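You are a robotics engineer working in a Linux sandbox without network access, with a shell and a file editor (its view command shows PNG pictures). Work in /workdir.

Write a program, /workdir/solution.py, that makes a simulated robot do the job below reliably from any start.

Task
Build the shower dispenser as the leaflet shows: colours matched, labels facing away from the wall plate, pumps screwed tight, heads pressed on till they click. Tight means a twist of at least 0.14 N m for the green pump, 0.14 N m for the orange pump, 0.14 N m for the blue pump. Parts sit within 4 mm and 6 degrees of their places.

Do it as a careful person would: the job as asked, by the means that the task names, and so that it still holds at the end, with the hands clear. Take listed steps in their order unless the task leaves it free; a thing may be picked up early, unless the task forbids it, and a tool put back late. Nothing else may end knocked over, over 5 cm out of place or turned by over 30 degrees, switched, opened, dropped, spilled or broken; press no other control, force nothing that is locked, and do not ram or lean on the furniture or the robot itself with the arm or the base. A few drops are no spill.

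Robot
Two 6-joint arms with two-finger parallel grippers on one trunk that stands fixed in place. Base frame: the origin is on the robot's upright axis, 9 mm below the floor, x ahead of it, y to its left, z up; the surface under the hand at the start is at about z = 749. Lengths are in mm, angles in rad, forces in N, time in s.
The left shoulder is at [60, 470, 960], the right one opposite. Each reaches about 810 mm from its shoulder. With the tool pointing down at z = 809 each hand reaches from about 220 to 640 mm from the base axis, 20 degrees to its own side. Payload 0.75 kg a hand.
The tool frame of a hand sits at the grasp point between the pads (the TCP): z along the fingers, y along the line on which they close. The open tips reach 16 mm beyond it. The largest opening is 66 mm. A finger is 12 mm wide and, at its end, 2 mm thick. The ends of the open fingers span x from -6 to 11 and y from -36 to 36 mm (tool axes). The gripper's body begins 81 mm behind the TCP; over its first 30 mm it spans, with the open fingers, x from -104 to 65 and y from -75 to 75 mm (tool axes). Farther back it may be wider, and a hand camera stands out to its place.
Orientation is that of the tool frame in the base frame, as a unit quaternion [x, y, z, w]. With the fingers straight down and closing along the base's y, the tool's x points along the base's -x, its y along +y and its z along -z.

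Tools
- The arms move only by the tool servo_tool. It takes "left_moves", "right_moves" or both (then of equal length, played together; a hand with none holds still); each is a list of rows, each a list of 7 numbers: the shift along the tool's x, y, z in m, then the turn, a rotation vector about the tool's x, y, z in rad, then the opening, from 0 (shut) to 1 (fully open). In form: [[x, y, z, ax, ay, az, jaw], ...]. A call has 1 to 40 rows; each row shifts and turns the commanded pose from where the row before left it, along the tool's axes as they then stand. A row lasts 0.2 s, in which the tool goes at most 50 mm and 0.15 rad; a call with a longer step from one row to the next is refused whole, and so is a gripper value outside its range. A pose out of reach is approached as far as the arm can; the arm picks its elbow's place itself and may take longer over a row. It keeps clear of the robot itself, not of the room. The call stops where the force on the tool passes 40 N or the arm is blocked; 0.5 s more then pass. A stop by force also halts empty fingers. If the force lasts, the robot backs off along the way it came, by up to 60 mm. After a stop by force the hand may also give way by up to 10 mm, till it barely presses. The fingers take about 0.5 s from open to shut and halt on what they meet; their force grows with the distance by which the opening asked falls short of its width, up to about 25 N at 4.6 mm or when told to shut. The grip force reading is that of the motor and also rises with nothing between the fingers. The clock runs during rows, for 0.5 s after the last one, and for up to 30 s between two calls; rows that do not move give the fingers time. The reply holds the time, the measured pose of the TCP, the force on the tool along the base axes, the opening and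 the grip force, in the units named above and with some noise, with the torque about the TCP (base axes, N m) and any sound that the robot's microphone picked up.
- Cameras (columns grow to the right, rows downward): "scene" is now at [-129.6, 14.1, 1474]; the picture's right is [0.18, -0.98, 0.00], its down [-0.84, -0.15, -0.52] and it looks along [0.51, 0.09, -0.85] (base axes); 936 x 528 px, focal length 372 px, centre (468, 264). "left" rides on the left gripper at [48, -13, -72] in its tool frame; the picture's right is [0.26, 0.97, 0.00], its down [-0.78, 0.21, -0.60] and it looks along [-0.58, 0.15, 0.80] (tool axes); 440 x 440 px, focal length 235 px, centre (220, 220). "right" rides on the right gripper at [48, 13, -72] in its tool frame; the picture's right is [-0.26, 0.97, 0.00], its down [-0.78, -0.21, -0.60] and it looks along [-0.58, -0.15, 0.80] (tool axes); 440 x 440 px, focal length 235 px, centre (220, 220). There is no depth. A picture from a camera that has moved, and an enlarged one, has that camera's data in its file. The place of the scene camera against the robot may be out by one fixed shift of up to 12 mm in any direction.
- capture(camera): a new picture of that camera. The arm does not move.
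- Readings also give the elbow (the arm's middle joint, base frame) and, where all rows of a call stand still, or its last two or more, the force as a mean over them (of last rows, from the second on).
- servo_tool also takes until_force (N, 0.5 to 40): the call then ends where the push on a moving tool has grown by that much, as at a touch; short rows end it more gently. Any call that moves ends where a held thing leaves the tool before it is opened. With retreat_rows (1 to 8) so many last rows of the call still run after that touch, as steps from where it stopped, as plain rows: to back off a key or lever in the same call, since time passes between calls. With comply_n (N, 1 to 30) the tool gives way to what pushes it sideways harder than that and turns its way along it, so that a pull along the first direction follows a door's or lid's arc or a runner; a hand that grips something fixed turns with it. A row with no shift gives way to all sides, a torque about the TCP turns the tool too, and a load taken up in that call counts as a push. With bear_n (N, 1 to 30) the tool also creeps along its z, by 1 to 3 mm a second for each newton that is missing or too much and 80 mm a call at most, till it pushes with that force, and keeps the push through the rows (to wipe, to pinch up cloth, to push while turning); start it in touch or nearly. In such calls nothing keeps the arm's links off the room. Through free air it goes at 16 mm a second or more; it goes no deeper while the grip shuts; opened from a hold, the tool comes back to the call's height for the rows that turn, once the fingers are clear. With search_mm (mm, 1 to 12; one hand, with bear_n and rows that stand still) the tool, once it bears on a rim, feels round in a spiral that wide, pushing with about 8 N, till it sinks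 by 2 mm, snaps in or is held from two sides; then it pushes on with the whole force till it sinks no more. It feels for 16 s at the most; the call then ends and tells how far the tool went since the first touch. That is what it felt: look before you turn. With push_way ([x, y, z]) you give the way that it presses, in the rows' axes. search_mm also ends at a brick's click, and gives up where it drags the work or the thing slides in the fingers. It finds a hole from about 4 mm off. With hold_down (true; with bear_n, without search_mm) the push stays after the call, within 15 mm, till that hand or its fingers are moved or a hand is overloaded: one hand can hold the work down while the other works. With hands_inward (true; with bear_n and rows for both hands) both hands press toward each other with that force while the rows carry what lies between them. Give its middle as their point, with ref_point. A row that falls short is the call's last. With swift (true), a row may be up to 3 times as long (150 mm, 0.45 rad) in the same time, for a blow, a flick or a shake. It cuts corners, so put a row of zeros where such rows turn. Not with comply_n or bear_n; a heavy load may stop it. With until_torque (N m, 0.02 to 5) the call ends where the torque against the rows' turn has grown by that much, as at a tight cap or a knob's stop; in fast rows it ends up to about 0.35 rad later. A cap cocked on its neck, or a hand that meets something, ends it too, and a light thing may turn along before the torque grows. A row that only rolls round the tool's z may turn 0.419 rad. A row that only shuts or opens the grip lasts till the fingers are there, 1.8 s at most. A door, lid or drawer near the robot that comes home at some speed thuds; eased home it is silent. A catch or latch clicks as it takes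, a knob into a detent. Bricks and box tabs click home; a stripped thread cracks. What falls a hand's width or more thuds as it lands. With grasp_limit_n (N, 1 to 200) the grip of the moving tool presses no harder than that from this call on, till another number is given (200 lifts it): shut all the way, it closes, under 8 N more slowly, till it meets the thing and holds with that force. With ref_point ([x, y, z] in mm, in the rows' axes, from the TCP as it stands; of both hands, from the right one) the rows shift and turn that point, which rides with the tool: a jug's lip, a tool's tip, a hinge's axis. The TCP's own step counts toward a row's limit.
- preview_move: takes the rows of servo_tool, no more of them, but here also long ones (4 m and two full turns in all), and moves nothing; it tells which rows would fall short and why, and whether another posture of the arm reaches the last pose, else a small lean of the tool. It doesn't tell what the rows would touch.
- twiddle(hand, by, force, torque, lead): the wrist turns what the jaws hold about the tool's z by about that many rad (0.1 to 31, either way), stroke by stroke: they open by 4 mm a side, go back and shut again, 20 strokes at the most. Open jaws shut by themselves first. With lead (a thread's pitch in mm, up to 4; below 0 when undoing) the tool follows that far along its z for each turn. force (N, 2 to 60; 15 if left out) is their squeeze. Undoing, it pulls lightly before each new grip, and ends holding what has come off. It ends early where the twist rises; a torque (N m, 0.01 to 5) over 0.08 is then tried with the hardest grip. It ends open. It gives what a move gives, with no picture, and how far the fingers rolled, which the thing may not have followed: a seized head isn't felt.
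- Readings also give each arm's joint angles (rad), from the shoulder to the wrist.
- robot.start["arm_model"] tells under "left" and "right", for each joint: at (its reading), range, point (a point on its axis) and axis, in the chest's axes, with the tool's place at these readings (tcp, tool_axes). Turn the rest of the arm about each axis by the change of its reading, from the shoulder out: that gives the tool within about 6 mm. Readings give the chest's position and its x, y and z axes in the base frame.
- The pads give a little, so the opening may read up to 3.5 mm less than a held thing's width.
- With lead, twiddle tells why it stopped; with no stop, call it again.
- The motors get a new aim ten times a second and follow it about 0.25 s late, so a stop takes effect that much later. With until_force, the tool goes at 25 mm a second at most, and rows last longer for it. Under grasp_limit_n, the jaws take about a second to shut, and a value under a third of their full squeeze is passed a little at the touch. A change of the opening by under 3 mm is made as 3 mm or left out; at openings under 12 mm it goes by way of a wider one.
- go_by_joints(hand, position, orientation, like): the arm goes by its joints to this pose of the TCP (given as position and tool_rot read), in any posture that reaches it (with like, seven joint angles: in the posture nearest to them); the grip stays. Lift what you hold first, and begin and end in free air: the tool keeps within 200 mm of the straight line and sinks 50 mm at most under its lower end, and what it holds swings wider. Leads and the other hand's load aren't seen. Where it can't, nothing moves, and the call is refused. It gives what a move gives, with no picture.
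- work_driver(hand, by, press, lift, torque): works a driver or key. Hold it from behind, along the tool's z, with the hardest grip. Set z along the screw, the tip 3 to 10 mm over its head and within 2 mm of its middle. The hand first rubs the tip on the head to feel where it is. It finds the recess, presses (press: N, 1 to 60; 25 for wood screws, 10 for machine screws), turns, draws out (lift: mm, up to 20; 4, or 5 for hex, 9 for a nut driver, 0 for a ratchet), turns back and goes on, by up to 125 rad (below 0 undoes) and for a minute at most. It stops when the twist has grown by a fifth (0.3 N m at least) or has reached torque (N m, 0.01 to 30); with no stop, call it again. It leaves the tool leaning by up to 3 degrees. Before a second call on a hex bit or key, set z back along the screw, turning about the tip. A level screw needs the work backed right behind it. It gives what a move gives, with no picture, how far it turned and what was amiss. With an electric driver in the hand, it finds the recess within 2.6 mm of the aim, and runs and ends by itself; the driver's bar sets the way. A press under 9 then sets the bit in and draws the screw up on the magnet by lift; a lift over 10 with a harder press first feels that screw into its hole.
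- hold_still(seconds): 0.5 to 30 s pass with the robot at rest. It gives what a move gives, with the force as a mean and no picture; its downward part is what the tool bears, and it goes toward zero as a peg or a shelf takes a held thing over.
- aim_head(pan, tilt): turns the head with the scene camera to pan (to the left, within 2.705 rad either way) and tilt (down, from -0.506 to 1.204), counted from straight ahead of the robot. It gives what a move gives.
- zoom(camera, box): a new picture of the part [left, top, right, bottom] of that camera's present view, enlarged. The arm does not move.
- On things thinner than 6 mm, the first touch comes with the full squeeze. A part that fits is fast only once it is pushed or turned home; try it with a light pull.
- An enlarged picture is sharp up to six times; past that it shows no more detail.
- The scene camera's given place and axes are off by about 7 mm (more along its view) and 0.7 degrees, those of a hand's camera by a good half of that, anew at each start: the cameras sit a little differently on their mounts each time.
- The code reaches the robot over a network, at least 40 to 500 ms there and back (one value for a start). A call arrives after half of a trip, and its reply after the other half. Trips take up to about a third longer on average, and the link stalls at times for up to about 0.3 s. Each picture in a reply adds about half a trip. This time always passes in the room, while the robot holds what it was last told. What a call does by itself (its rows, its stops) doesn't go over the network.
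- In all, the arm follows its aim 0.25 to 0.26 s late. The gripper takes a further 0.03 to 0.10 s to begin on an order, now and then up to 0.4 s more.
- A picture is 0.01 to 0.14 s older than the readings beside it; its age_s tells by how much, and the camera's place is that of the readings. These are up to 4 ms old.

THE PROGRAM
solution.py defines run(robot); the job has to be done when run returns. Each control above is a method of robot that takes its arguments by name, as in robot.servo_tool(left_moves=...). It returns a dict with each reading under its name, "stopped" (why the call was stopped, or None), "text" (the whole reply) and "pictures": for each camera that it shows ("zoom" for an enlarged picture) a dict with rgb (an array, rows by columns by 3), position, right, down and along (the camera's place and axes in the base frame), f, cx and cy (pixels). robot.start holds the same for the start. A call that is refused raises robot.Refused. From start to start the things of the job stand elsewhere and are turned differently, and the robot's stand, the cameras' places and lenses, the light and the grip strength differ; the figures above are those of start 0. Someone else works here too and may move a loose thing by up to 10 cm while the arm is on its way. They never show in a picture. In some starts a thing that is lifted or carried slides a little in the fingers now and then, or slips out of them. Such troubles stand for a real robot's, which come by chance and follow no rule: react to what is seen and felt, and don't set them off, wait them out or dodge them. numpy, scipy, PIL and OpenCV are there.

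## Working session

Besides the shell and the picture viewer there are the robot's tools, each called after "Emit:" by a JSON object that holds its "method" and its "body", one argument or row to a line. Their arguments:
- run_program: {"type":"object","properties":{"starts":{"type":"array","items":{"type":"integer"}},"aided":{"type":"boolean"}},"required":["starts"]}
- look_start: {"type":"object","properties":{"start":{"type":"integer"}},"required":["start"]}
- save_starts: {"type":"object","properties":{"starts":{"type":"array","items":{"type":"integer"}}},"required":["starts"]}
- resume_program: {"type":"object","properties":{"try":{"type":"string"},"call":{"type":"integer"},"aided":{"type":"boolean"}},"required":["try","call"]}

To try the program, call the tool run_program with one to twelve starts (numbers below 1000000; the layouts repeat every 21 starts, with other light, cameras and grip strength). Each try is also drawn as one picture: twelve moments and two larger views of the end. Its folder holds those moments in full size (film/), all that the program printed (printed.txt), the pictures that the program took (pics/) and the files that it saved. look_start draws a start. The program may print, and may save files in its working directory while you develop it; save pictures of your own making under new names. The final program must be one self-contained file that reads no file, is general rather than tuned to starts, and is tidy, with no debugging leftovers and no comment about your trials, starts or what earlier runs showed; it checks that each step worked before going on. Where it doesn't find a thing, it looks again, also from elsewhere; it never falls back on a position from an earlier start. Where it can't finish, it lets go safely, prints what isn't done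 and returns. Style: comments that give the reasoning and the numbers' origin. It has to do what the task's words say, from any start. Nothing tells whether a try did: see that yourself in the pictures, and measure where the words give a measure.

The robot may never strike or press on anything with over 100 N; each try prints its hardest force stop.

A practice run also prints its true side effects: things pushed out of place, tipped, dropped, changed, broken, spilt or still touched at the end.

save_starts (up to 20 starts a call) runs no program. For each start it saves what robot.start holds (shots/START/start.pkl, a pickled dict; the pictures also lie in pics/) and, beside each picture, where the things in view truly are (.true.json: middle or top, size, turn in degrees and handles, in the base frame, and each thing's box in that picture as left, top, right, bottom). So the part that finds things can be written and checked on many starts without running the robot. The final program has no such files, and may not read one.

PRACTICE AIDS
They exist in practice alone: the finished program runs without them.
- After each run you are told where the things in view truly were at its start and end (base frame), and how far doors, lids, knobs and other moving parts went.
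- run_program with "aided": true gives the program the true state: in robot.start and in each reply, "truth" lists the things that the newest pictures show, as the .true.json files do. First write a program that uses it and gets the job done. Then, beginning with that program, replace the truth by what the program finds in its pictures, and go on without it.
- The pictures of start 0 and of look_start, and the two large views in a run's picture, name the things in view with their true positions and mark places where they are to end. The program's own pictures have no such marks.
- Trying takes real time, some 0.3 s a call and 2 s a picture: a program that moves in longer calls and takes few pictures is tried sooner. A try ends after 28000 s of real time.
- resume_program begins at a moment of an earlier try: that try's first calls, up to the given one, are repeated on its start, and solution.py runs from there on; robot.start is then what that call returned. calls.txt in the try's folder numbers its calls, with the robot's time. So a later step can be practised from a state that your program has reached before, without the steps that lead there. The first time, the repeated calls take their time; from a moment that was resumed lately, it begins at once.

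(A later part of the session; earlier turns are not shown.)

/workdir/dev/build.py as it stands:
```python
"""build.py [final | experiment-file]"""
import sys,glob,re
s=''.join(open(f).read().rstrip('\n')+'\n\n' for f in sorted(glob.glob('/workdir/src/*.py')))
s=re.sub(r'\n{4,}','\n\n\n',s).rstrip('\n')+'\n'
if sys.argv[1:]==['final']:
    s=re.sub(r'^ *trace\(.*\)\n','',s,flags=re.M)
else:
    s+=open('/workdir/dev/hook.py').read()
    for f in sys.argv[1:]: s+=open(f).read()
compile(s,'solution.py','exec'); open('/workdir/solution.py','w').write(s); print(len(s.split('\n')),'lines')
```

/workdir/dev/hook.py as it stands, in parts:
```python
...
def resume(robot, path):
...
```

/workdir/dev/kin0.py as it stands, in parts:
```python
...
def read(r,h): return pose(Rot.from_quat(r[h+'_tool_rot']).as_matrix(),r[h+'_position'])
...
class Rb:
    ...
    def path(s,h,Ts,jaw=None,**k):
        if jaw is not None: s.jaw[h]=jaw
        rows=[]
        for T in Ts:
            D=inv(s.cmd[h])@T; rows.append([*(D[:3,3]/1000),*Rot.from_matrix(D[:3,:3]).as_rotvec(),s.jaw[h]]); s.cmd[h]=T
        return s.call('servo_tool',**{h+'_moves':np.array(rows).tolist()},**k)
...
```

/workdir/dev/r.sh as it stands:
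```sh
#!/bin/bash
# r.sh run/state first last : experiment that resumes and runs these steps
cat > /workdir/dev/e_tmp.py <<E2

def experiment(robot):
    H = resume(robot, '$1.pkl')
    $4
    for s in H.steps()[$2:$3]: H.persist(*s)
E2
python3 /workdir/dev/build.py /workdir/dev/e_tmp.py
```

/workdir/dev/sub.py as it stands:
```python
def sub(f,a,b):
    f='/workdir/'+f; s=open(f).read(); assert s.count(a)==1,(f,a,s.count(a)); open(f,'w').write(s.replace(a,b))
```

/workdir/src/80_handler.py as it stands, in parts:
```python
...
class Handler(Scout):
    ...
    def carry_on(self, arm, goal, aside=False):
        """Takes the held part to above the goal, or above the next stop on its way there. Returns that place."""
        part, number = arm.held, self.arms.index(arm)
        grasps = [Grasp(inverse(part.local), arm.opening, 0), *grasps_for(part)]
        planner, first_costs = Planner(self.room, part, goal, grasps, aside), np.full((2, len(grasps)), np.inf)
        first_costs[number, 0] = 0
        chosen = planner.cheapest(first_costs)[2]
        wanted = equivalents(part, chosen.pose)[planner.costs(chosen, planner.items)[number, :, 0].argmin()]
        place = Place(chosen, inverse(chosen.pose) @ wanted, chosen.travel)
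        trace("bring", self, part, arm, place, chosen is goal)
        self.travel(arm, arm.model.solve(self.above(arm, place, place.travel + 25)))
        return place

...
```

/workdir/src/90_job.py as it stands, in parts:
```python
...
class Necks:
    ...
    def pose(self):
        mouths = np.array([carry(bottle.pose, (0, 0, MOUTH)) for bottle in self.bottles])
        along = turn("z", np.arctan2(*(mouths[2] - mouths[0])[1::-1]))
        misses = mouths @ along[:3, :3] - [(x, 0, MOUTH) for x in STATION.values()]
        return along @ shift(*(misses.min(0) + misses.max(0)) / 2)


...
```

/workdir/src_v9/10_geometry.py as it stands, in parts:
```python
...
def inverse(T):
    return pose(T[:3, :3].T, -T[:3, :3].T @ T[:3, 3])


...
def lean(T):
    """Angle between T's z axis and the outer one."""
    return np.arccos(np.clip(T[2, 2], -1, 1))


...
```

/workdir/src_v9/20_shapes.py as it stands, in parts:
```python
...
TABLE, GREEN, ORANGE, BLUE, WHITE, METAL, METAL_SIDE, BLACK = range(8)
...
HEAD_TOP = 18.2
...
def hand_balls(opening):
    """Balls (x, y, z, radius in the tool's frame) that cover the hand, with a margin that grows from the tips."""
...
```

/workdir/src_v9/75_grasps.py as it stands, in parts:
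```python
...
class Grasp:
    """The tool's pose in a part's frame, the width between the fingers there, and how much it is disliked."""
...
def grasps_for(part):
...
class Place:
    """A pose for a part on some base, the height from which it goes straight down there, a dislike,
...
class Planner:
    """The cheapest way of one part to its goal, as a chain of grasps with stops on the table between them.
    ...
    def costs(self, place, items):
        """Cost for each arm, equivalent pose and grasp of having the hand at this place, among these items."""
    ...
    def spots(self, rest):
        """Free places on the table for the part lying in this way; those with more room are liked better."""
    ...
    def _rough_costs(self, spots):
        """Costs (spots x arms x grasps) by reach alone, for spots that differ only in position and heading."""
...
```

```bash
cd /workdir; cat src/75_grasps.py; grep -h "SETBACK" runs/0[3-6]*/trace.txt | sed 's/.*SETBACK //; s/\[.*//; s/green\|orange\|blue/C/' | sort | uniq -c | sort -rn | head -40
```

```text
# ---------------------------------------------------------------------------------------------
# Choosing arm and grasp, and places to set a part down where one grasp cannot do it all
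# ---------------------------------------------------------------------------------------------

SPARE_OPENING = 13.0  # beyond a part's width, to take it and to let it go
LIFT = 20.0           # straight up from the table
HEAVY_REACH = 565.0   # with the hand farther out than this, the shoulder is too weak to lift the bracket
# Costs only rank the choices: setting a part down on its way, and clearing another out of the hand's way.
RELAY_COST, CLEARING_COST = 4.0, 9.0


class Grasp:
    """The tool's pose in a part's frame, the width between the fingers there, and how much it is disliked."""

    def __init__(self, tool, width, cost):
        self.tool, self.width, self.cost = tool, width, cost
        self.opening = min(width + SPARE_OPENING, FULL_OPENING)


def pinches(frame, width, depth, tilts, cost=0.0, floor=-FAR):
    """Grasps that close along a frame's y axis, tilted (in degrees) about that axis from straight down.

    The tips reach up to depth beyond the frame's origin, but their corners stay above the floor.
    """
    grasps = []
    for tilt, flip in itertools.product(np.radians(tilts), (0, np.pi)):
        deepest = (frame[2, 3] - floor - 6 * abs(np.sin(tilt))) / max(np.cos(tilt), 0.1)
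        tool = frame @ turn("y", np.pi + tilt) @ turn("z", flip) @ shift(-TIP_SIDE, 0, min(depth, deepest) - TIP_REACH)
        grasps.append(Grasp(tool, width, cost))
    return grasps


@functools.lru_cache(maxsize=None)
def grasps_for(part):
    kind, across, leaning = part.kind, turn("z", np.pi / 2), np.arange(-60, 61, 10)
    if kind == "bottle":
        tilts = np.arange(-90, 91, 15)
        by_neck = [pinches(shift(z=133) @ turn("z", a), 24, 11, (-85, -65, -45, 45, 65, 85), 5, SHOULDER + 3)
                   for a in full_circle(16)[:8]]
        return sum(by_neck, pinches(shift(z=101), 46, 17, tilts) + pinches(shift(z=101) @ across, 52, 17, tilts, 0.5))
    if kind == "bracket":
        # It is taken by its wall plate, or by the two walls between neighbouring pockets.
        by_pockets = [pinches(shift(x, 5, 26) @ across, 21, 8, (-20, -30, -45), 2) for x in (-37.5, 37.5)]
        by_wall = [pinches(shift(x, 30.5, 54), 3, 16, np.arange(-70, 71, 10), abs(x) / 15, LIP + 3) for x in (-45, 0, 45)]
        return sum(by_pockets + by_wall, [])
    if kind == "plate":
        # It is taken by its long edges, or, with no room beside it, through two neighbouring holes.
        by_holes = [pinches(shift(x, 0, PLATE_TOP) @ across, 48, 7, (-30, -15, 0, 15, 30), 4) for x in (-37.5, 37.5)]
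        return sum(by_holes + [pinches(shift(x, 0, 9), 54, 9, leaning, abs(x) / 12, 2) for x in (-25, 0, 25)], [])
    if kind == "collar":
        return pinches(shift(z=5), 37, 4, leaning, 0, 1.2)
    if kind == "pump":
        # It is taken across its cap, or, with no room on one side, by the cap's edge from top to bottom.
        by_sides = [pinches(shift(z=10.5), 34, depth, np.arange(-130, 131, 10), cost) for depth, cost in ((10, 0), (4, 3))]
        grasps = sum(by_sides, pinches(shift(z=CAP_TOP / 2) @ turn("x", np.pi / 2), CAP_TOP, -9, (60, 120), 4))
        for grasp in grasps:
            grasp.cost += 3 * (grasp.tool[2, 0] < -0.4)  # the end of a tube on the camera's own side is out of its view
        return grasps
    # A head is taken beside its spout; the more the fingers lean over that, the less askew they can be.
    grasps = sum((pinches(shift(z=10) @ across @ turn("z", a), 22, 8, leaning[leaning >= 85 * abs(a) - 60], 2 * abs(a), 2.5)
                  for a in (0, -0.23, 0.23, -0.55, 0.55)), [])
    # One that has fallen over is taken from the spout's tip to its back, which rights it from its side,
    # or else by its two faces or above its spout, to be laid on its side.
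    for rests, middle, axis, width, floor in ((part.rests[:3], (0, -11.5, 14.5), np.eye(4), 44, 1.5),
                                              (part.rests[1:3], (0, 0, HEAD_TOP / 2), across, HEAD_TOP, 3),
                                              (part.rests[3:], (0, 0, 0), np.eye(4), 22, 7.5)):
        for rest in rests:
            lying = pinches(shift(*carry(rest, middle)[:2], floor + 9) @ axis, width, 8, leaning, floor=floor)
            grasps += [Grasp(inverse(rest) @ grasp.tool, width, 5) for grasp in lying]
    return grasps


def equivalents(part, T):
    """Poses at which the part looks just as it does at T; a lying round part's y axis stays about level."""
    if not part.round:
        return np.array([T @ turn("z", a) for a in full_circle(2 if part.kind == "plate" else 1)])
    row, spins = 0, full_circle(24)
    if abs(T[2, 2]) < 0.9:
        row, spins = 2, spins[abs(np.sin(spins)) < 0.6]
    return np.array([T @ turn("z", np.arctan2(T[row, 1], T[row, 0]) + a) for a in spins])


def backed_off(tools, distance):
    """The tool's pose drawn back half along its fingers and half upwards."""
    moved = tools.copy()
    moved[..., :3, 3] += distance * unit(np.array([0, 0, 1]) - tools[..., :3, 2])
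    return moved


def approach_balls(tools, opening):
    """Centres and radii of the balls that cover the hand at these poses and on its last way there."""
    balls = hand_balls(opening)
    centres = [carry_each(backed_off(tools, distance), balls) for distance in (0, 20, 45)]
    return np.concatenate(centres, -2), np.tile(balls[:, 3], 3)


def strain(q):
    """A cost that grows near the ends of the joints' ranges, with a rolled forearm, which sags, and with
    a stretched arm, which lands less exactly."""
    margin = np.maximum(np.minimum(q - JOINT_LOW, JOINT_HIGH - q), 0)
    return ((1.5 * np.exp(-margin / 0.12) + 6 * np.exp(-margin / 0.02)).sum(-1)
            + 0.3 * abs(q[..., 3]) + 4 * np.exp(-margin[..., 2] / 0.2))


def haul(arm, part, tools):
    """The way that a part has to be dragged towards the shoulder before it can be lifted."""
    inward = (arm.model.shoulder[:3, 3] - tools[..., :3, 3] + 100 * tools[..., :3, 2]) * (1, 1, 0)
    excess = np.linalg.norm(inward, axis=-1, keepdims=True) - HEAVY_REACH
    return unit(inward) * np.maximum(excess, 0) * (part.kind == "bracket")


def reach_costs(arm, part, tools, travel, dragging=False):
    """Cost of holding the part with the tool at these poses and straight above them; infinite out of reach."""
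    stages, way = np.array([tools] * 3), haul(arm, part, tools)
    stages[..., :3, 3] += [share * (way + (0, 0, travel + 10)) for share in (0, 0.5, 1)]
    q, drag = arm.model.solve(stages), np.linalg.norm(way, axis=-1)
    possible = within_range(q).all(0) & (abs(np.diff(q, axis=0)).max((0, -1)) < 0.25 + travel / 400 + drag / 150)
    costs = strain(q).max(0) + 2 * (1 + tools[..., 2, 2]) + np.sqrt(drag) / 2
    return np.where(possible & (dragging | (drag == 0)), costs, np.inf)


class Place:
    """A pose for a part on some base, the height from which it goes straight down there, a dislike,
    and the place to which it is then slid, if any."""

    def __init__(self, base, local, travel=LIFT, cost=0.0, then=None):
        self.base, self.local, self.travel, self.cost, self.then = base, local, travel, cost, then

    @property
    def pose(self):
        return self.base.pose @ self.local


class Planner:
    """The cheapest way of one part to its goal, as a chain of grasps with stops on the table between them.

    A part that is only to be put aside makes at least one stop. What is now at its goal does not count
    then, and a way on from the stop is liked but not needed.
    """

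    def __init__(self, room, part, goal, grasps, aside=False):
        self.room, self.part, self.goal, self.grasps, self.aside = room, part, goal, grasps, aside
        self.tools = np.array([grasp.tool for grasp in grasps])
        self.dislike = np.array([grasp.cost for grasp in grasps])
        self.openings = np.array([grasp.opening for grasp in grasps])
        self.items, self.table = room.items(part), room.sight.table
        self.spot_items = self.items + [block for owner, block in room.reserved if owner is not part]

    def _off_table(self, tools):
        """Which of these poses (any x grasps) keep the hand out of the table."""
        balls = np.array([hand_balls(opening) for opening in self.openings])
        heights = np.einsum("...gj,gnj->...gn", tools[..., 2, :3], balls[..., :3]) + tools[..., 2, 3:]
        return (heights - balls[..., 3]).min(-1) > self.table.pose[2, 3] - 1.5

    def costs(self, place, items):
        """Cost for each arm, equivalent pose and grasp of having the hand at this place, among these items."""
        tools = equivalents(self.part, place.pose)[:, None] @ self.tools
        costs = np.array([reach_costs(arm, self.part, tools, place.travel, place.base is self.part)
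                          for arm in self.room.arms])
        costs[:, ~self._off_table(tools)] = np.inf
        for opening in np.unique(self.openings):
            chosen = np.isfinite(costs).any(0) & (self.openings == opening)
            gap = clearance(items, *approach_balls(tools[chosen], opening))
            costs[:, chosen] += np.interp(gap, (-2.5, 0, 3, 10), (15, 3, 1, 0), left=np.inf)
        return np.maximum(costs, self.costs(place.then, items)) if place.then else costs

    def least_cost(self, place, items):
        return (self.costs(place, items) + self.dislike).min()

    def spots(self, rest):
        """Free places on the table for the part lying in this way; those with more room are liked better."""
        part = self.part
        headings = full_circle({"collar": 1, "bracket": 24}.get(part.kind, 12))
        poses = level_poses(np.arange(270, 600, 40), np.arange(-440, 441, 55), headings) @ rest
        skin = carry_each(self.table.pose @ poses, part.shape.skin[::max(1, len(part.shape.skin) // 60)])
        gaps = np.minimum(clearance(self.spot_items, skin, 15) + 15, self.room.sight.inside_rim(skin).min(1) - 40)
        return [Place(self.table, T, cost=4 * np.exp(-(gap - 15) / 10)) for T, gap in zip(poses, gaps) if gap > 15]

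    def _rough_costs(self, spots):
        """Costs (spots x arms x grasps) by reach alone, for spots that differ only in position and heading."""
        tools = np.array([equivalents(self.part, spot.pose) for spot in spots])[:, :, None]
        spin, grasp = np.nonzero(self._off_table(tools[0] @ self.tools))
        costs = np.full((len(spots), 2, tools.shape[1], len(self.grasps)), np.inf)
        for first, (number, arm) in itertools.product(range(0, len(spots), 200), enumerate(self.room.arms)):
            some = slice(first, first + 200)
            costs[some, number, spin, grasp] = reach_costs(arm, self.part, tools[some, spin, 0] @ self.tools[grasp], LIFT)
        return costs.min(2)

    def cheapest(self, first_costs):
        """Given the costs (arms x grasps) of getting hold of the part: the arm's number, the grasp's
        number, and the place to take it next."""
        goal_costs = (np.minimum(self.costs(self.goal, []), 2 * CLEARING_COST) if self.aside
                      else self.costs(self.goal, self.items)).min(1)
        places, total = [self.goal], (first_costs + self.dislike + goal_costs)[None]
        if self.aside or not total.min() < first_costs.min() + goal_costs.min() + RELAY_COST:
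            spots, costs = [], []
            for rest in self.part.rests:
                if more := self.spots(rest):
                    spots, costs = spots + more, [*costs, *self._rough_costs(more)]
                    places = [self.goal, *spots]
                    total = self._with_stops(first_costs, goal_costs, spots, np.array(costs))
                    if np.isfinite(total.min()):
                        break
        if not np.isfinite(total.min()):
            raise Setback(f"no grasp takes the {self.part.name} to its place")
        place, arm, grasp = np.unravel_index(total.argmin(), total.shape)
        return arm, grasp, places[place]

    def _with_stops(self, first_costs, goal_costs, spots, costs):
        """The whole cost by way of the goal and each spot, with up to three stops. The slow test for things
        in the way is made only for the spots on the best chain, until that chain no longer changes."""
        fees, tested = np.array([spot.cost + RELAY_COST for spot in spots]), set()
        while True:
            levels = [np.concatenate([goal_costs[None], np.full(costs.shape, np.inf)])]
            for _ in range(3):
                from_spot = fees + (costs + self.dislike + levels[0].min(0)).min((1, 2))
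                levels.insert(0, np.concatenate([goal_costs[None], costs + from_spot[:, None, None]]))
            if self.aside:
                levels[0][0] = np.inf
            holding, chain_of_spots = first_costs, set()
            for onward in levels:
                spot = (holding + self.dislike + onward).min((1, 2)).argmin() - 1
                if spot < 0:
                    break
                holding = costs[spot]
                chain_of_spots.add(spot)
            if chain_of_spots <= tested:
                return first_costs + self.dislike + levels[0]
            for spot in chain_of_spots - tested:
                costs[spot] = self.costs(spots[spot], self.spot_items).min(1)
            tested |= chain_of_spots
     21 no grasp takes the C head to its place 
     18 the C head is nowhere to be seen 
     18 no grasp takes the C pump to its place 
     15 the C pump does not go in 
     14 there is no place to take the bracket to 
     12 the C head is not where it was 
     11 the C head does not go in 
     11 no grasp takes the bracket to its place 
     10 no grasp takes the plate to its place 
      8 the C head gets no nearer to its place 
      6 the C head has moved 
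      6 the C head does not sit right 
      5 the label of the C bottle faces the wall plate 
      5 the C collar has moved 
      4 the left arm was stopped: stopped in row 4 (left hand): the force on the tool passed its limit at 40 N (the readings are from after the stop); the commanded pose is now the measured one 
      4 the C pump has slipped 
      3 the plate has left the fingers 
      3 the fingers missed the plate 
      3 the bracket is not where it was 
      3 the C pump has left the fingers 
      3 the C head is not at its place 
      2 the right arm was stopped: stopped in row 7 (right hand): the held thing left the tool; the commanded pose is now the measured one 
      2 the plate is not at its place 
      2 the plate has moved 
      2 the fingers missed the C head 
      2 the bracket has slipped 
      2 the C head has not clicked 
      2 the C collar has turned too far in the fingers 
      2 the C bottle is not where it was 
      1 the right arm was stopped: stopped in row 6 (right hand): the held thing left the tool; the commanded pose is now the measured one 
      1 the right arm was stopped: stopped in row 6 (right hand): the force on the tool passed its limit at 40 N (the readings are from after the stop); the commanded pose is now the measured one 
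      1 the right arm was stopped: stopped in row 5 (right hand): the held thing left the tool; the commanded pose is now the measured one 
      1 the right arm was stopped: stopped in row 3 (right hand): the force on the tool passed its limit at 40 N (the readings are from after the stop); the commanded pose is now the measured one 
      1 the plate is not where it was 
      1 the plate has slipped 
      1 the plate does not go in 
      1 the left arm was stopped: stopped in row 6 (left hand): the force on the tool passed its limit at 40 N (the readings are from after the stop); the commanded pose is now the measured one 
      1 the left arm was stopped: stopped in row 5 (left hand): the held thing left the tool; the commanded pose is now the measured one 
      1 the left arm was stopped: stopped in row 4 (left hand): the held thing left the tool; the commanded pose is now the measured one 
      1 the left arm was stopped: stopped in row 4 (left hand): the force on the tool passed its limit at 42 N (the readings are from after the stop); the commanded pose is now the measured one 
```

```bash
cd /workdir; grep -v " mv " runs/068_start96/trace.txt | cut -c1-170 | head -14; cat > dev/t17.py <<'EOF'
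import glob,sys
for _f in sorted(glob.glob('/workdir/src/*.py'))+['/workdir/dev/hook.py']: exec(compile(open(_f).read(),_f,'exec'))
def trace(*a): pass
for st in sorted(glob.glob('/workdir/runs/068_start96/state_*')):
    H=resume(None,st[len('/workdir/runs/'):]); h=H.parts['head',GREEN]
    print(st, (inverse(H.table.pose)@h.pose)[:3,3], np.degrees(lean(h.pose)), h.holder)
    P=Planner(H.room,h,H.destinations[h],grasps_for(h))
    c=P.costs(Place(h,np.eye(4)),P.items).min(1); print(np.isfinite(c).sum(1), c.min(), np.flatnonzero(np.isfinite(c).any(0)))
    g=P.costs(H.destinations[h],P.items).min(1); print('goal',np.isfinite(g).sum(1))
    for r in h.rests:
        s=P.spots(r); rc=P._rough_costs(s); ok=np.isfinite(rc).any(0); print(len(s), ok.sum(1), 'shared w/ here',(ok&np.isfinite(c)).sum(1),'w/ goal',(ok&np.isfinite(g)).sum(1))
EOF
cd dev; python3 t17.py
```

```text
865  1654  bring green head relay [470.  440.  742.6] -150
867  1661   look l ghe:0.52 ghe:0.51 in hand [  0.4   4.4  19.8 115.3  99.  -36. ]
873  1670   look l ghe:0.51 ghe:0.51
875  1673   look l ghe:0.30 ghe:0.37!16
878  1677   look l +ghe:0.80 ghe:0.82
879  1677 SETBACK no grasp takes the green head to its place ['fit_head', 'fit', 'bring', 'pick', 'choose_grasp', 'cheapest']
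879  1677 STAGE setback cpu 5 mem ['267', '182']
886  1682   look s +ghe:0.82 gbo:0.81 br:0.59 pl:0.70 gpu:0.84 opu:0.83 bpu:0.83 gco:0.82 oco:0.83 bco:0.79 ghe:0.87 ohe:0.86 bhe:0.66
888  1693   look l ghe:0.81
889  1693 SETBACK no grasp takes the green head to its place ['fit_head', 'fit', 'bring', 'pick', 'choose_grasp', 'cheapest']
889  1693 STAGE setback cpu 11 mem ['333', '302']
896  1698   look s +ghe:0.81 gbo:0.81 br:0.62 pl:0.69 gpu:0.83 opu:0.83 bpu:0.83 gco:0.82 oco:0.83 bco:0.79 ghe:0.87 ohe:0.86 bhe:0.65
898  1708   look l ghe:0.82
899  1708 SETBACK no grasp takes the green head to its place ['fit_head', 'fit', 'bring', 'pick', 'choose_grasp', 'cheapest']
/workdir/runs/068_start96/state_879.pkl [471.  440.6  18.2] 179.98130711644438 None
[20  0] 0.04665736178466262 [234 236 237 238 239 240 241 242 243 244 245 246 247 248 249 250 251 252 253 255]
goal [113  48]
1164 [114 114] shared w/ here [0 0] w/ goal [84 26]
1158 [40 40] shared w/ here [0 0] w/ goal [3 0]
1158 [40 40] shared w/ here [0 0] w/ goal [15 15]
1161 [20 20] shared w/ here [20  0] w/ goal [0 0]
/workdir/runs/068_start96/state_889.pkl [471.  439.8  18.2] 179.99929808330089 None
[20  0] 0.047297794791804126 [234 236 237 238 239 240 241 242 243 244 245 246 247 248 249 250 251 252 253 255]
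goal [113  48]
1175 [114 114] shared w/ here [0 0] w/ goal [84 26]
1163 [40 40] shared w/ here [0 0] w/ goal [3 0]
1161 [40 40] shared w/ here [0 0] w/ goal [15 15]
1173 [20 20] shared w/ here [20  0] w/ goal [0 0]
/workdir/runs/068_start96/state_899.pkl [470.6 440.2  18.2] 179.999151577501 None
[20  0] 0.0467543273861743 [234 236 237 238 239 240 241 242 243 244 245 246 247 248 249 250 251 252 253 255]
goal [113  48]
1163 [114 114] shared w/ here [0 0] w/ goal [84 26]
1156 [40 40] shared w/ here [0 0] w/ goal [3 0]
1157 [40 40] shared w/ here [0 0] w/ goal [15 15]
1161 [20 20] shared w/ here [20  0] w/ goal [0 0]
```

```bash
cd /workdir; sed -n '/^def hand_balls/,/^$/p' src/*.py; sed -n '/^def hand_balls/,$p' src/20_shapes.py | head -30; cat >> dev/t17.py <<'EOF'
    break
balls = np.array([hand_balls(o) for o in P.openings])
for r in h.rests[1:]:
    tools=(H.table.pose@r@P.tools)
    hs=np.einsum("gj,gnj->gn", tools[..., 2, :3], balls[..., :3]) + tools[..., 2, 3:]-balls[...,3]-H.table.pose[2,3]
    print(hs.min(1)[-26:]); print(hs.argmin(1)[-26:]); print(np.degrees(np.arccos(-tools[-26:,2,2])).round())
EOF
cd dev; python3 t17.py | tail -12
```

```text
def hand_balls(opening):
    """Balls (x, y, z, radius in the tool's frame) that cover the hand, with a margin that grows from the tips."""
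    balls = [(x, y, -103, 31) for x in (-12, 12) for y in (-54, -18, 18, 54)]
    balls += [(54, -14, -80, 21), (54, 14, -80, 21), (-80, 0, -120, 39), (0, 0, -150, 40), (0, 0, -195, 42)]
    # A finger is a wedge, 12 x 2 at its tip and 62 x 24 at 64 mm behind it.
    for back, across, side in itertools.product((1, 5, 10, 16, 23, 31, 40, 51, 64), np.linspace(-1, 1, 4), (-1, 1)):
        radius = 0.85 + 0.2 * back
        balls.append((TIP_SIDE + across * (5 + 0.25 * back), side * (opening / 2 + radius), TIP_REACH - back, radius))
    return np.array(balls, float)

def hand_balls(opening):
    """Balls (x, y, z, radius in the tool's frame) that cover the hand, with a margin that grows from the tips."""
    balls = [(x, y, -103, 31) for x in (-12, 12) for y in (-54, -18, 18, 54)]
    balls += [(54, -14, -80, 21), (54, 14, -80, 21), (-80, 0, -120, 39), (0, 0, -150, 40), (0, 0, -195, 42)]
    # A finger is a wedge, 12 x 2 at its tip and 62 x 24 at 64 mm behind it.
    for back, across, side in itertools.product((1, 5, 10, 16, 23, 31, 40, 51, 64), np.linspace(-1, 1, 4), (-1, 1)):
        radius = 0.85 + 0.2 * back
        balls.append((TIP_SIDE + across * (5 + 0.25 * back), side * (opening / 2 + radius), TIP_REACH - back, radius))
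    return np.array(balls, float)
1158 [40 40] shared w/ here [0 0] w/ goal [3 0]
1158 [40 40] shared w/ here [0 0] w/ goal [15 15]
1161 [20 20] shared w/ here [20  0] w/ goal [0 0]
[  -2.2   -2.2   -1.8   -1.8   -8.8   -1.6  -35.1  -13.2  -61.2  -30.8  -86.2  -47.8 -109.2  -63.6 -129.7  -77.8 -147.4  -97.3 -161.6 -129.2 -171.7 -158.1 -186.2 -183.  -205.2 -202.7]
[13 20 13 20 10 20 10  9 10  9 10  9 10  9 10  9 10 12 10 12 10 12 12 12 12 12]
[ 32.  32.  41.  41.  51.  51.  61.  61.  70.  70.  80.  80.  90.  90. 100. 100. 110. 110. 119. 119. 129. 129. 139. 139. 148. 148.]
[-202.7 -205.2 -183.  -186.2 -158.1 -171.7 -129.2 -161.6  -97.3 -147.4  -77.8 -129.7  -63.6 -109.2  -47.8  -86.2  -30.8  -61.2  -13.2  -35.1   -1.6   -8.8   -1.8   -1.8   -2.2   -2.2]
[12 12 12 12 12 10 12 10 12 10  8 10  8 10  8 10  8 10  8 10 19 10 19 14 19 14]
[148. 148. 139. 139. 129. 129. 119. 119. 110. 110. 100. 100.  90.  90.  80.  80.  70.  70.  61.  61.  51.  51.  41.  41.  32.  32.]
[ -4.9 -29.8   7.7  -2.7   7.7   7.7   7.7   7.7   7.6   7.6   7.6   7.6   8.5   8.5   7.6   7.6   7.6   7.6   7.7   7.7   7.7   7.7  -2.7   7.7 -29.8  -4.9]
[ 8 10 19 10 19 13 19 13 19 13 19 13 13 13 13 19 13 19 13 19 13 19 10 19 10  8]
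[60. 60. 50. 50. 40. 40. 30. 30. 20. 20. 10. 10.  0.  0. 10. 10. 20. 20. 30. 30. 40. 40. 50. 50. 60. 60.]
```

```bash
cd /workdir; cat > /tmp/e.py <<'EOF'
import sys; sys.path.insert(0,'dev')
from sub import sub
sub('src/75_grasps.py','''    for rests, middle, axis, width, floor in ((part.rests[:3], (0, -11.5, 14.5), np.eye(4), 44, 1.5),
                                              (part.rests[1:3], (0, 0, HEAD_TOP / 2), across, HEAD_TOP, 3),
                                              (part.rests[3:], (0, 0, 0), np.eye(4), 22, 7.5)):
''','''    for rests, middle, axis, width, depth, floor in ((part.rests[:3], (0, -11.5, 14.5), np.eye(4), 44, 8, 1.5),
                                                     (part.rests[1:3], (0, 0, HEAD_TOP / 2), across, HEAD_TOP, 8, 3),
                                                     (part.rests[3:], (0, 0, 0), np.eye(4), 22, 5, 7.5)):
''')
sub('src/75_grasps.py','''width, 8, leaning, floor=floor)''','''width, depth, leaning, floor=floor)''')
EOF
python3 /tmp/e.py; cd dev; python3 t17.py | head -7; cd ..; dev/r.sh 067_start96/state_864 16 17 "globals().update(range=lambda *a: __import__('builtins').range(*((4,) if a==(9,) and __import__('sys')._getframe(1).f_code.co_name=='persist' else a))); H.free_hand(H.arms[0])"
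```

```text
/workdir/runs/068_start96/state_879.pkl [471.  440.6  18.2] 179.98130711644438 None
[21  0] 0.04518626246314749 [234 235 236 237 238 239 240 241 242 243 244 245 246 247 248 249 250 251 252 253 255]
goal [113  48]
1164 [114 114] shared w/ here [0 0] w/ goal [84 26]
1158 [45 45] shared w/ here [3 0] w/ goal [3 0]
1158 [45 45] shared w/ here [2 0] w/ goal [15 15]
1161 [22 22] shared w/ here [21  0] w/ goal [0 0]
2831 lines
```

Emit:
{"method": "resume_program", "body": {
  "try": "067_start96",
  "call": 864
}}

```text
start 96: the program ran to its end; ended at 1920 s after 173 calls; force stops 0; side effects: none; picture: runs/069_start96/film.png
truly, at the start (base frame, mm): dispenser bracket middle [394.0, -108.0, 782.0], turned 67.0 degrees; shampoo bottle middle [391.0, 265.0, 819.0], turned -160.0 degrees; green collar middle [272.0, -9.0, 751.0], turned -71.0 degrees; conditioner bottle middle [517.0, 200.0, 819.0], turned 155.0 degrees; orange collar middle [601.0, 355.0, 751.0], turned -54.0 degrees; body wash bottle middle [431.0, 358.0, 819.0], turned 133.0 degrees; neck plate middle [555.0, -110.0, 755.0], turned 82.0 degrees; green pump middle [516.0, -198.0, 765.0], turned 169.0 degrees; green pump head middle [574.0, -412.0, 756.0], turned 117.0 degrees; orange pump middle [316.0, -469.0, 758.0], turned 144.0 degrees; orange pump head middle [284.0, -128.0, 756.0], turned -87.0 degrees; blue pump middle [271.0, -178.0, 758.0], turned -179.0 degrees; blue pump head middle [264.0, -217.0, 755.0], turned 139.0 degrees
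truly, at the end (base frame, mm): dispenser bracket middle [414.0, 112.0, 782.0], turned 44.0 degrees; shampoo bottle middle [362.0, 58.0, 823.0], turned 44.0 degrees; green collar middle [361.0, 58.0, 874.0], turned -117.0 degrees; conditioner bottle middle [416.0, 110.0, 823.0], turned 45.0 degrees; orange collar middle [415.0, 109.0, 874.0], turned -132.0 degrees; body wash bottle middle [470.0, 163.0, 823.0], turned 45.0 degrees; blue collar middle [469.0, 162.0, 874.0], turned -59.0 degrees; neck plate middle [415.0, 109.0, 862.0], turned 44.0 degrees; green pump middle [362.0, 58.0, 844.0], turned 104.0 degrees; green pump head middle [369.0, 50.0, 920.0], turned 44.0 degrees; orange pump middle [416.0, 110.0, 844.0], turned -84.0 degrees; orange pump head middle [284.0, -128.0, 756.0], turned -87.0 degrees; blue pump middle [470.0, 163.0, 844.0], turned 151.0 degrees; blue pump head middle [260.0, -219.0, 756.0], turned 142.0 degrees
Trying to press the green head on: the green head gets no nearer to its place
```

```bash
cd /workdir; grep "FEED\|STIR\|plan\|gripped\|bring\|SETBACK\|RESULT\|DOWN\|+ghe" runs/069_start96/trace.txt | cut -c1-130
```

```text
865  1654  bring green head relay [470.  440.  742.6] -150
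876  1673  plan green head left w 22 at [479.8 448.2 766.1] tilt 40 q [-0.1  0.9  1.2  0.3  1.7  0.4] cost 1.3
878  1680   look l +ghe:0.80 ghe:0.74 ghe:0.74
878  1680  plan green head left w 22 at [479.8 447.4 766.1] tilt 40 q [-0.   0.9  1.2  0.3  1.7  0.4] cost 0.9
884  1689  gripped green head 20.8 of 22 force 25.6
886  1690  bring green head relay [390.  440.  760.9] 0
894  1703  plan green head left w 22 at [400.6 441.5 766. ] tilt 40 q [0.1 0.8 1.6 0.1 1.5 0.1] cost 0.6
896  1706  plan green head left w 22 at [400.5 441.3 766. ] tilt 40 q [0.1 0.8 1.6 0.1 1.5 0.1] cost 0.6
902  1715  gripped green head 20.8 of 22 force 26.4
904  1716  bring green head relay [390.  440.  760.9] 0
912  1728  plan green head left w 22 at [399.7 441.  766. ] tilt 40 q [0.1 0.8 1.6 0.1 1.5 0.1] cost 0.6
914  1731  plan green head left w 22 at [399.4 441.1 766.2] tilt 40 q [0.1 0.8 1.6 0.1 1.5 0.1] cost 0.6
920  1740  gripped green head 20.8 of 22 force 26.3
922  1742  bring green head relay [390.  440.  761.1] 0
930  1754  plan green head left w 22 at [399.7 439.3 766.2] tilt 40 q [0.1 0.8 1.6 0.1 1.5 0.1] cost 0.6
932  1756  plan green head left w 22 at [399.2 439.2 766.2] tilt 40 q [0.1 0.8 1.6 0.1 1.5 0.1] cost 0.6
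938  1765  gripped green head 20.8 of 22 force 25.9
940  1767  bring green head relay [390.  440.  761.1] 0
948  1779  plan green head left w 22 at [399.5 441.1 764.5] tilt 50 q [0.1 0.9 1.4 0.1 1.7 0.1] cost 1.0
950  1782  plan green head left w 22 at [399.7 441.1 764.5] tilt 50 q [0.1 0.9 1.4 0.1 1.7 0.1] cost 0.9
956  1790  gripped green head 20.8 of 22 force 26.2
958  1792  bring green head relay [430.  440.  761.2] 0
966  1807 SETBACK the green head gets no nearer to its place ['fit_head', 'fit', 'bring']
973  1812  plan green head left w 22 at [430.1 433.  768.4] tilt 50 q [ 0.5  0.7  1.8 -0.8  1.3  2.6] cost 1.7
975  1824  plan green head left w 22 at [429.7 433.2 768.4] tilt 50 q [ 0.5  0.7  1.8 -0.7  1.3  2.6] cost 1.1
981  1833  gripped green head 21.1 of 22 force 26.1
983  1834  bring green head relay [430.  440.  753.6] 79
991  1849  plan green head left w 44 at [442.5 416.5 758.9] tilt 40 q [ 0.5  0.7  1.8 -0.7  1.2 -0.6] cost 1.2
993  1856  plan green head left w 44 at [442.4 416.6 758.9] tilt 40 q [ 0.5  0.7  1.8 -0.7  1.2 -0.6] cost 0.7
999  1865  gripped green head 43.6 of 44 force 26.1
1001  1866  bring green head GOAL [371.7  68.  911.6] 44
1013  1884   FEED green head [-0.8  0.  -2.5] 0.2 depth 2.5 0 elbow 1.32
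1014  1888   STIR green head [-0.8 -0.3 -3.6] 0.3 depth 3.6 0 elbow 1.31
1014  1888   DOWN [-0.8 -0.3  0.4]
1017  1892   RESULT green head [-0.5  0.1 -0.1 -0.   0.8  0.6]
```

```bash
cd /workdir; cat > /tmp/e.py <<'EOF'
import sys; sys.path.insert(0,'dev')
from sub import sub
sub('src/75_grasps.py','''    """The tool's pose in a part's frame, the width between the fingers there, and how much it is disliked."""

    def __init__(self, tool, width, cost):
        self.tool, self.width, self.cost = tool, width, cost
''','''    """The tool's pose in a part's frame, the width between the fingers there, how much it is disliked,
    and how far the soft arm may have to give where the fingertips meet the table."""

    def __init__(self, tool, width, cost, give=1.5):
        self.tool, self.width, self.cost, self.give = tool, width, cost, give
''')
sub('src/75_grasps.py','''> self.table.pose[2, 3] - 1.5
''','''> [self.table.pose[2, 3] - grasp.give for grasp in self.grasps]
''')
sub('src/80_handler.py','''        grasps = [Grasp(inverse(part.local), arm.opening, 0), *grasps_for(part)]
''','''        # The grip lands up to 2 mm off the planned one, which is not to upset the plan.
        grasps = [Grasp(inverse(part.local), arm.opening, 0, give=3.5), *grasps_for(part)]
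''')
EOF
python3 /tmp/e.py; dev/r.sh 067_start96/state_864 16 17 "globals().update(range=lambda *a: __import__('builtins').range(*((4,) if a==(9,) and __import__('sys')._getframe(1).f_code.co_name=='persist' else a))); H.free_hand(H.arms[0])"
```

```text
2833 lines
```

Emit:
{"method": "resume_program", "body": {
  "try": "067_start96",
  "call": 864
}}

```text
start 96: the program ran to its end; ended at 1919 s after 178 calls; force stops 0; side effects: none; picture: runs/070_start96/film.png
truly, at the start (base frame, mm): dispenser bracket middle [394.0, -108.0, 782.0], turned 67.0 degrees; shampoo bottle middle [391.0, 265.0, 819.0], turned -160.0 degrees; green collar middle [272.0, -9.0, 751.0], turned -71.0 degrees; conditioner bottle middle [517.0, 200.0, 819.0], turned 155.0 degrees; orange collar middle [601.0, 355.0, 751.0], turned -54.0 degrees; body wash bottle middle [431.0, 358.0, 819.0], turned 133.0 degrees; neck plate middle [555.0, -110.0, 755.0], turned 82.0 degrees; green pump middle [516.0, -198.0, 765.0], turned 169.0 degrees; green pump head middle [574.0, -412.0, 756.0], turned 117.0 degrees; orange pump middle [316.0, -469.0, 758.0], turned 144.0 degrees; orange pump head middle [284.0, -128.0, 756.0], turned -87.0 degrees; blue pump middle [271.0, -178.0, 758.0], turned -179.0 degrees; blue pump head middle [264.0, -217.0, 755.0], turned 139.0 degrees
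truly, at the end (base frame, mm): dispenser bracket middle [415.0, 112.0, 782.0], turned 44.0 degrees; shampoo bottle middle [362.0, 58.0, 823.0], turned 44.0 degrees; green collar middle [362.0, 57.0, 874.0], turned -117.0 degrees; conditioner bottle middle [416.0, 110.0, 823.0], turned 45.0 degrees; orange collar middle [415.0, 110.0, 874.0], turned -132.0 degrees; body wash bottle middle [470.0, 163.0, 823.0], turned 45.0 degrees; blue collar middle [469.0, 162.0, 874.0], turned -59.0 degrees; neck plate middle [415.0, 109.0, 862.0], turned 44.0 degrees; green pump middle [362.0, 58.0, 844.0], turned 104.0 degrees; green pump head middle [370.0, 49.0, 919.0], turned 44.0 degrees; orange pump middle [416.0, 110.0, 844.0], turned -84.0 degrees; orange pump head middle [284.0, -128.0, 756.0], turned -87.0 degrees; blue pump middle [470.0, 163.0, 844.0], turned 151.0 degrees; blue pump head middle [260.0, -219.0, 756.0], turned 142.0 degrees
Trying to press the green head on: the green head gets no nearer to its place
```

```bash
cd /workdir; grep "FEED\|STIR\|gripped\|bring\|SETBACK\|RESULT\|DOWN\|+ghe" runs/070_start96/trace.txt | cut -c1-130
```

```text
865  1654  bring green head relay [470.  440.  742.6] -150
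879  1680   look l +ghe:0.80 ghe:0.73 ghe:0.73
887  1691  gripped green head 21.1 of 22 force 26.1
889  1693  bring green head relay [390.  440.  760.8] 0
906  1717  gripped green head 21.1 of 22 force 26.2
908  1719  bring green head relay [390.  440.  761.2] 0
924  1742  gripped green head 20.8 of 22 force 26.3
926  1744  bring green head relay [390.  440.  761.4] 0
942  1767  gripped green head 20.8 of 22 force 25.8
944  1769  bring green head relay [390.  440.  761.6] 0
960  1792  gripped green head 20.8 of 22 force 25.4
962  1794  bring green head relay [390.  440.  761.6] 0
970  1806 SETBACK the green head gets no nearer to its place ['fit_head', 'fit', 'bring']
985  1829  gripped green head 20.8 of 22 force 26.4
987  1830  bring green head relay [430.  440.  753.8] 79
1003  1860  gripped green head 43.6 of 44 force 26.2
1005  1861  bring green head GOAL [371.8  68.1 911.8] 44
1019  1882   FEED green head [-0.4  0.  -2.8] 0.6 depth 2.8 0 elbow 1.33
1020  1885   STIR green head [ 0.4 -0.1 -2.6] 0.5 depth 2.6 0 elbow 1.32
1021  1889   STIR green head [-1.3  1.6 -3.6] 0.8 depth 3.6 0 elbow 1.33
1021  1889   DOWN [-1.3  1.6  0.4]
1024  1893   RESULT green head [-0.3  0.2 -0.2  0.1  1.   1.5]
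```

```bash
cd /workdir; cat > /tmp/e2.py <<'EOF'
import sys; sys.path.insert(0,'dev')
import sub as S
o=S.sub
S.sub=lambda f,a,b:o(f,b,a)
exec(open('/tmp/e.py').read())
EOF
python3 /tmp/e2.py; diff -r src src_v9 | head -70; python3 dev/build.py
```

```text
diff -r src/60_sight.py src_v9/60_sight.py
149,153d148
<     def _labels_at(self, panorama, poses, points):
<         """What the scene camera shows at these points of a thing, for each of many poses. Batches save memory."""
<         batches = np.array_split(inverse(self.scene.pose) @ poses, len(poses) // 1000 + 1)
<         return np.vstack([panorama.label_at(panorama.pixels(carry_each(batch, points))) for batch in batches])
< 
161c156,157
<             return (self._labels_at(panorama, feet, points) == TABLE).mean(1)
---
>             pixels = panorama.pixels(carry_each(inverse(self.scene.pose) @ feet, points))
>             return (panorama.label_at(pixels) == TABLE).mean(1)
308c304
<             labels = self._labels_at(panorama, poses, points)
---
>             labels = panorama.label_at(panorama.pixels(carry_each(inverse(self.scene.pose) @ poses, points)))
diff -r src/75_grasps.py src_v9/75_grasps.py
65,67c65,67
<     for rests, middle, axis, width, depth, floor in ((part.rests[:3], (0, -11.5, 14.5), np.eye(4), 44, 8, 1.5),
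<                                                      (part.rests[1:3], (0, 0, HEAD_TOP / 2), across, HEAD_TOP, 8, 3),
<                                                      (part.rests[3:], (0, 0, 0), np.eye(4), 22, 5, 7.5)):
---
>     for rests, middle, axis, width, floor in ((part.rests[:3], (0, -11.5, 14.5), np.eye(4), 44, 1.5),
>                                               (part.rests[1:3], (0, 0, HEAD_TOP / 2), across, HEAD_TOP, 3),
>                                               (part.rests[3:], (0, 0, 0), np.eye(4), 22, 7.5)):
69c69
<             lying = pinches(shift(*carry(rest, middle)[:2], floor + 9) @ axis, width, depth, leaning, floor=floor)
---
>             lying = pinches(shift(*carry(rest, middle)[:2], floor + 9) @ axis, width, 8, leaning, floor=floor)
diff -r src/80_handler.py src_v9/80_handler.py
256,257d255
<                 if part.kind == "head":  # one that did not go on may be upside down, which shows only in its spout
<                     self.examine(part)
diff -r src/90_job.py src_v9/90_job.py
274c274
<         """Looks for a part that may lie any way up on the neck plate, or on the necks that stand 25 mm above it."""
---
>         """Looks for a part that may have fallen onto the neck plate, where it can lean on the necks any way up."""
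276c276
<         rests = [shift(z=height + above) @ resting(part.shape, turn("y", tilt) @ turn("z", spin)) for above in (0, 25)
---
>         rests = [shift(z=height) @ resting(part.shape, turn("y", tilt) @ turn("z", spin))
278,280c278,279
<         around_its_neck, all_along = STATION[part.material] + np.arange(-40, 41, 20), np.arange(-100, 101, 25)
<         for stretch in (around_its_neck, around_its_neck, all_along):
<             arm = self.view(carry(self.plate.pose @ shift(z=PLATE_TOP), grid(stretch, (-25, 25), (10, 50))), 180, eyes)
---
>         for _ in range(2):
>             arm = self.view(carry(self.plate.pose, grid(np.arange(-100, 101, 25), (-25, 25), [PLATE_TOP + 10])), 180, eyes)
2826 lines
```

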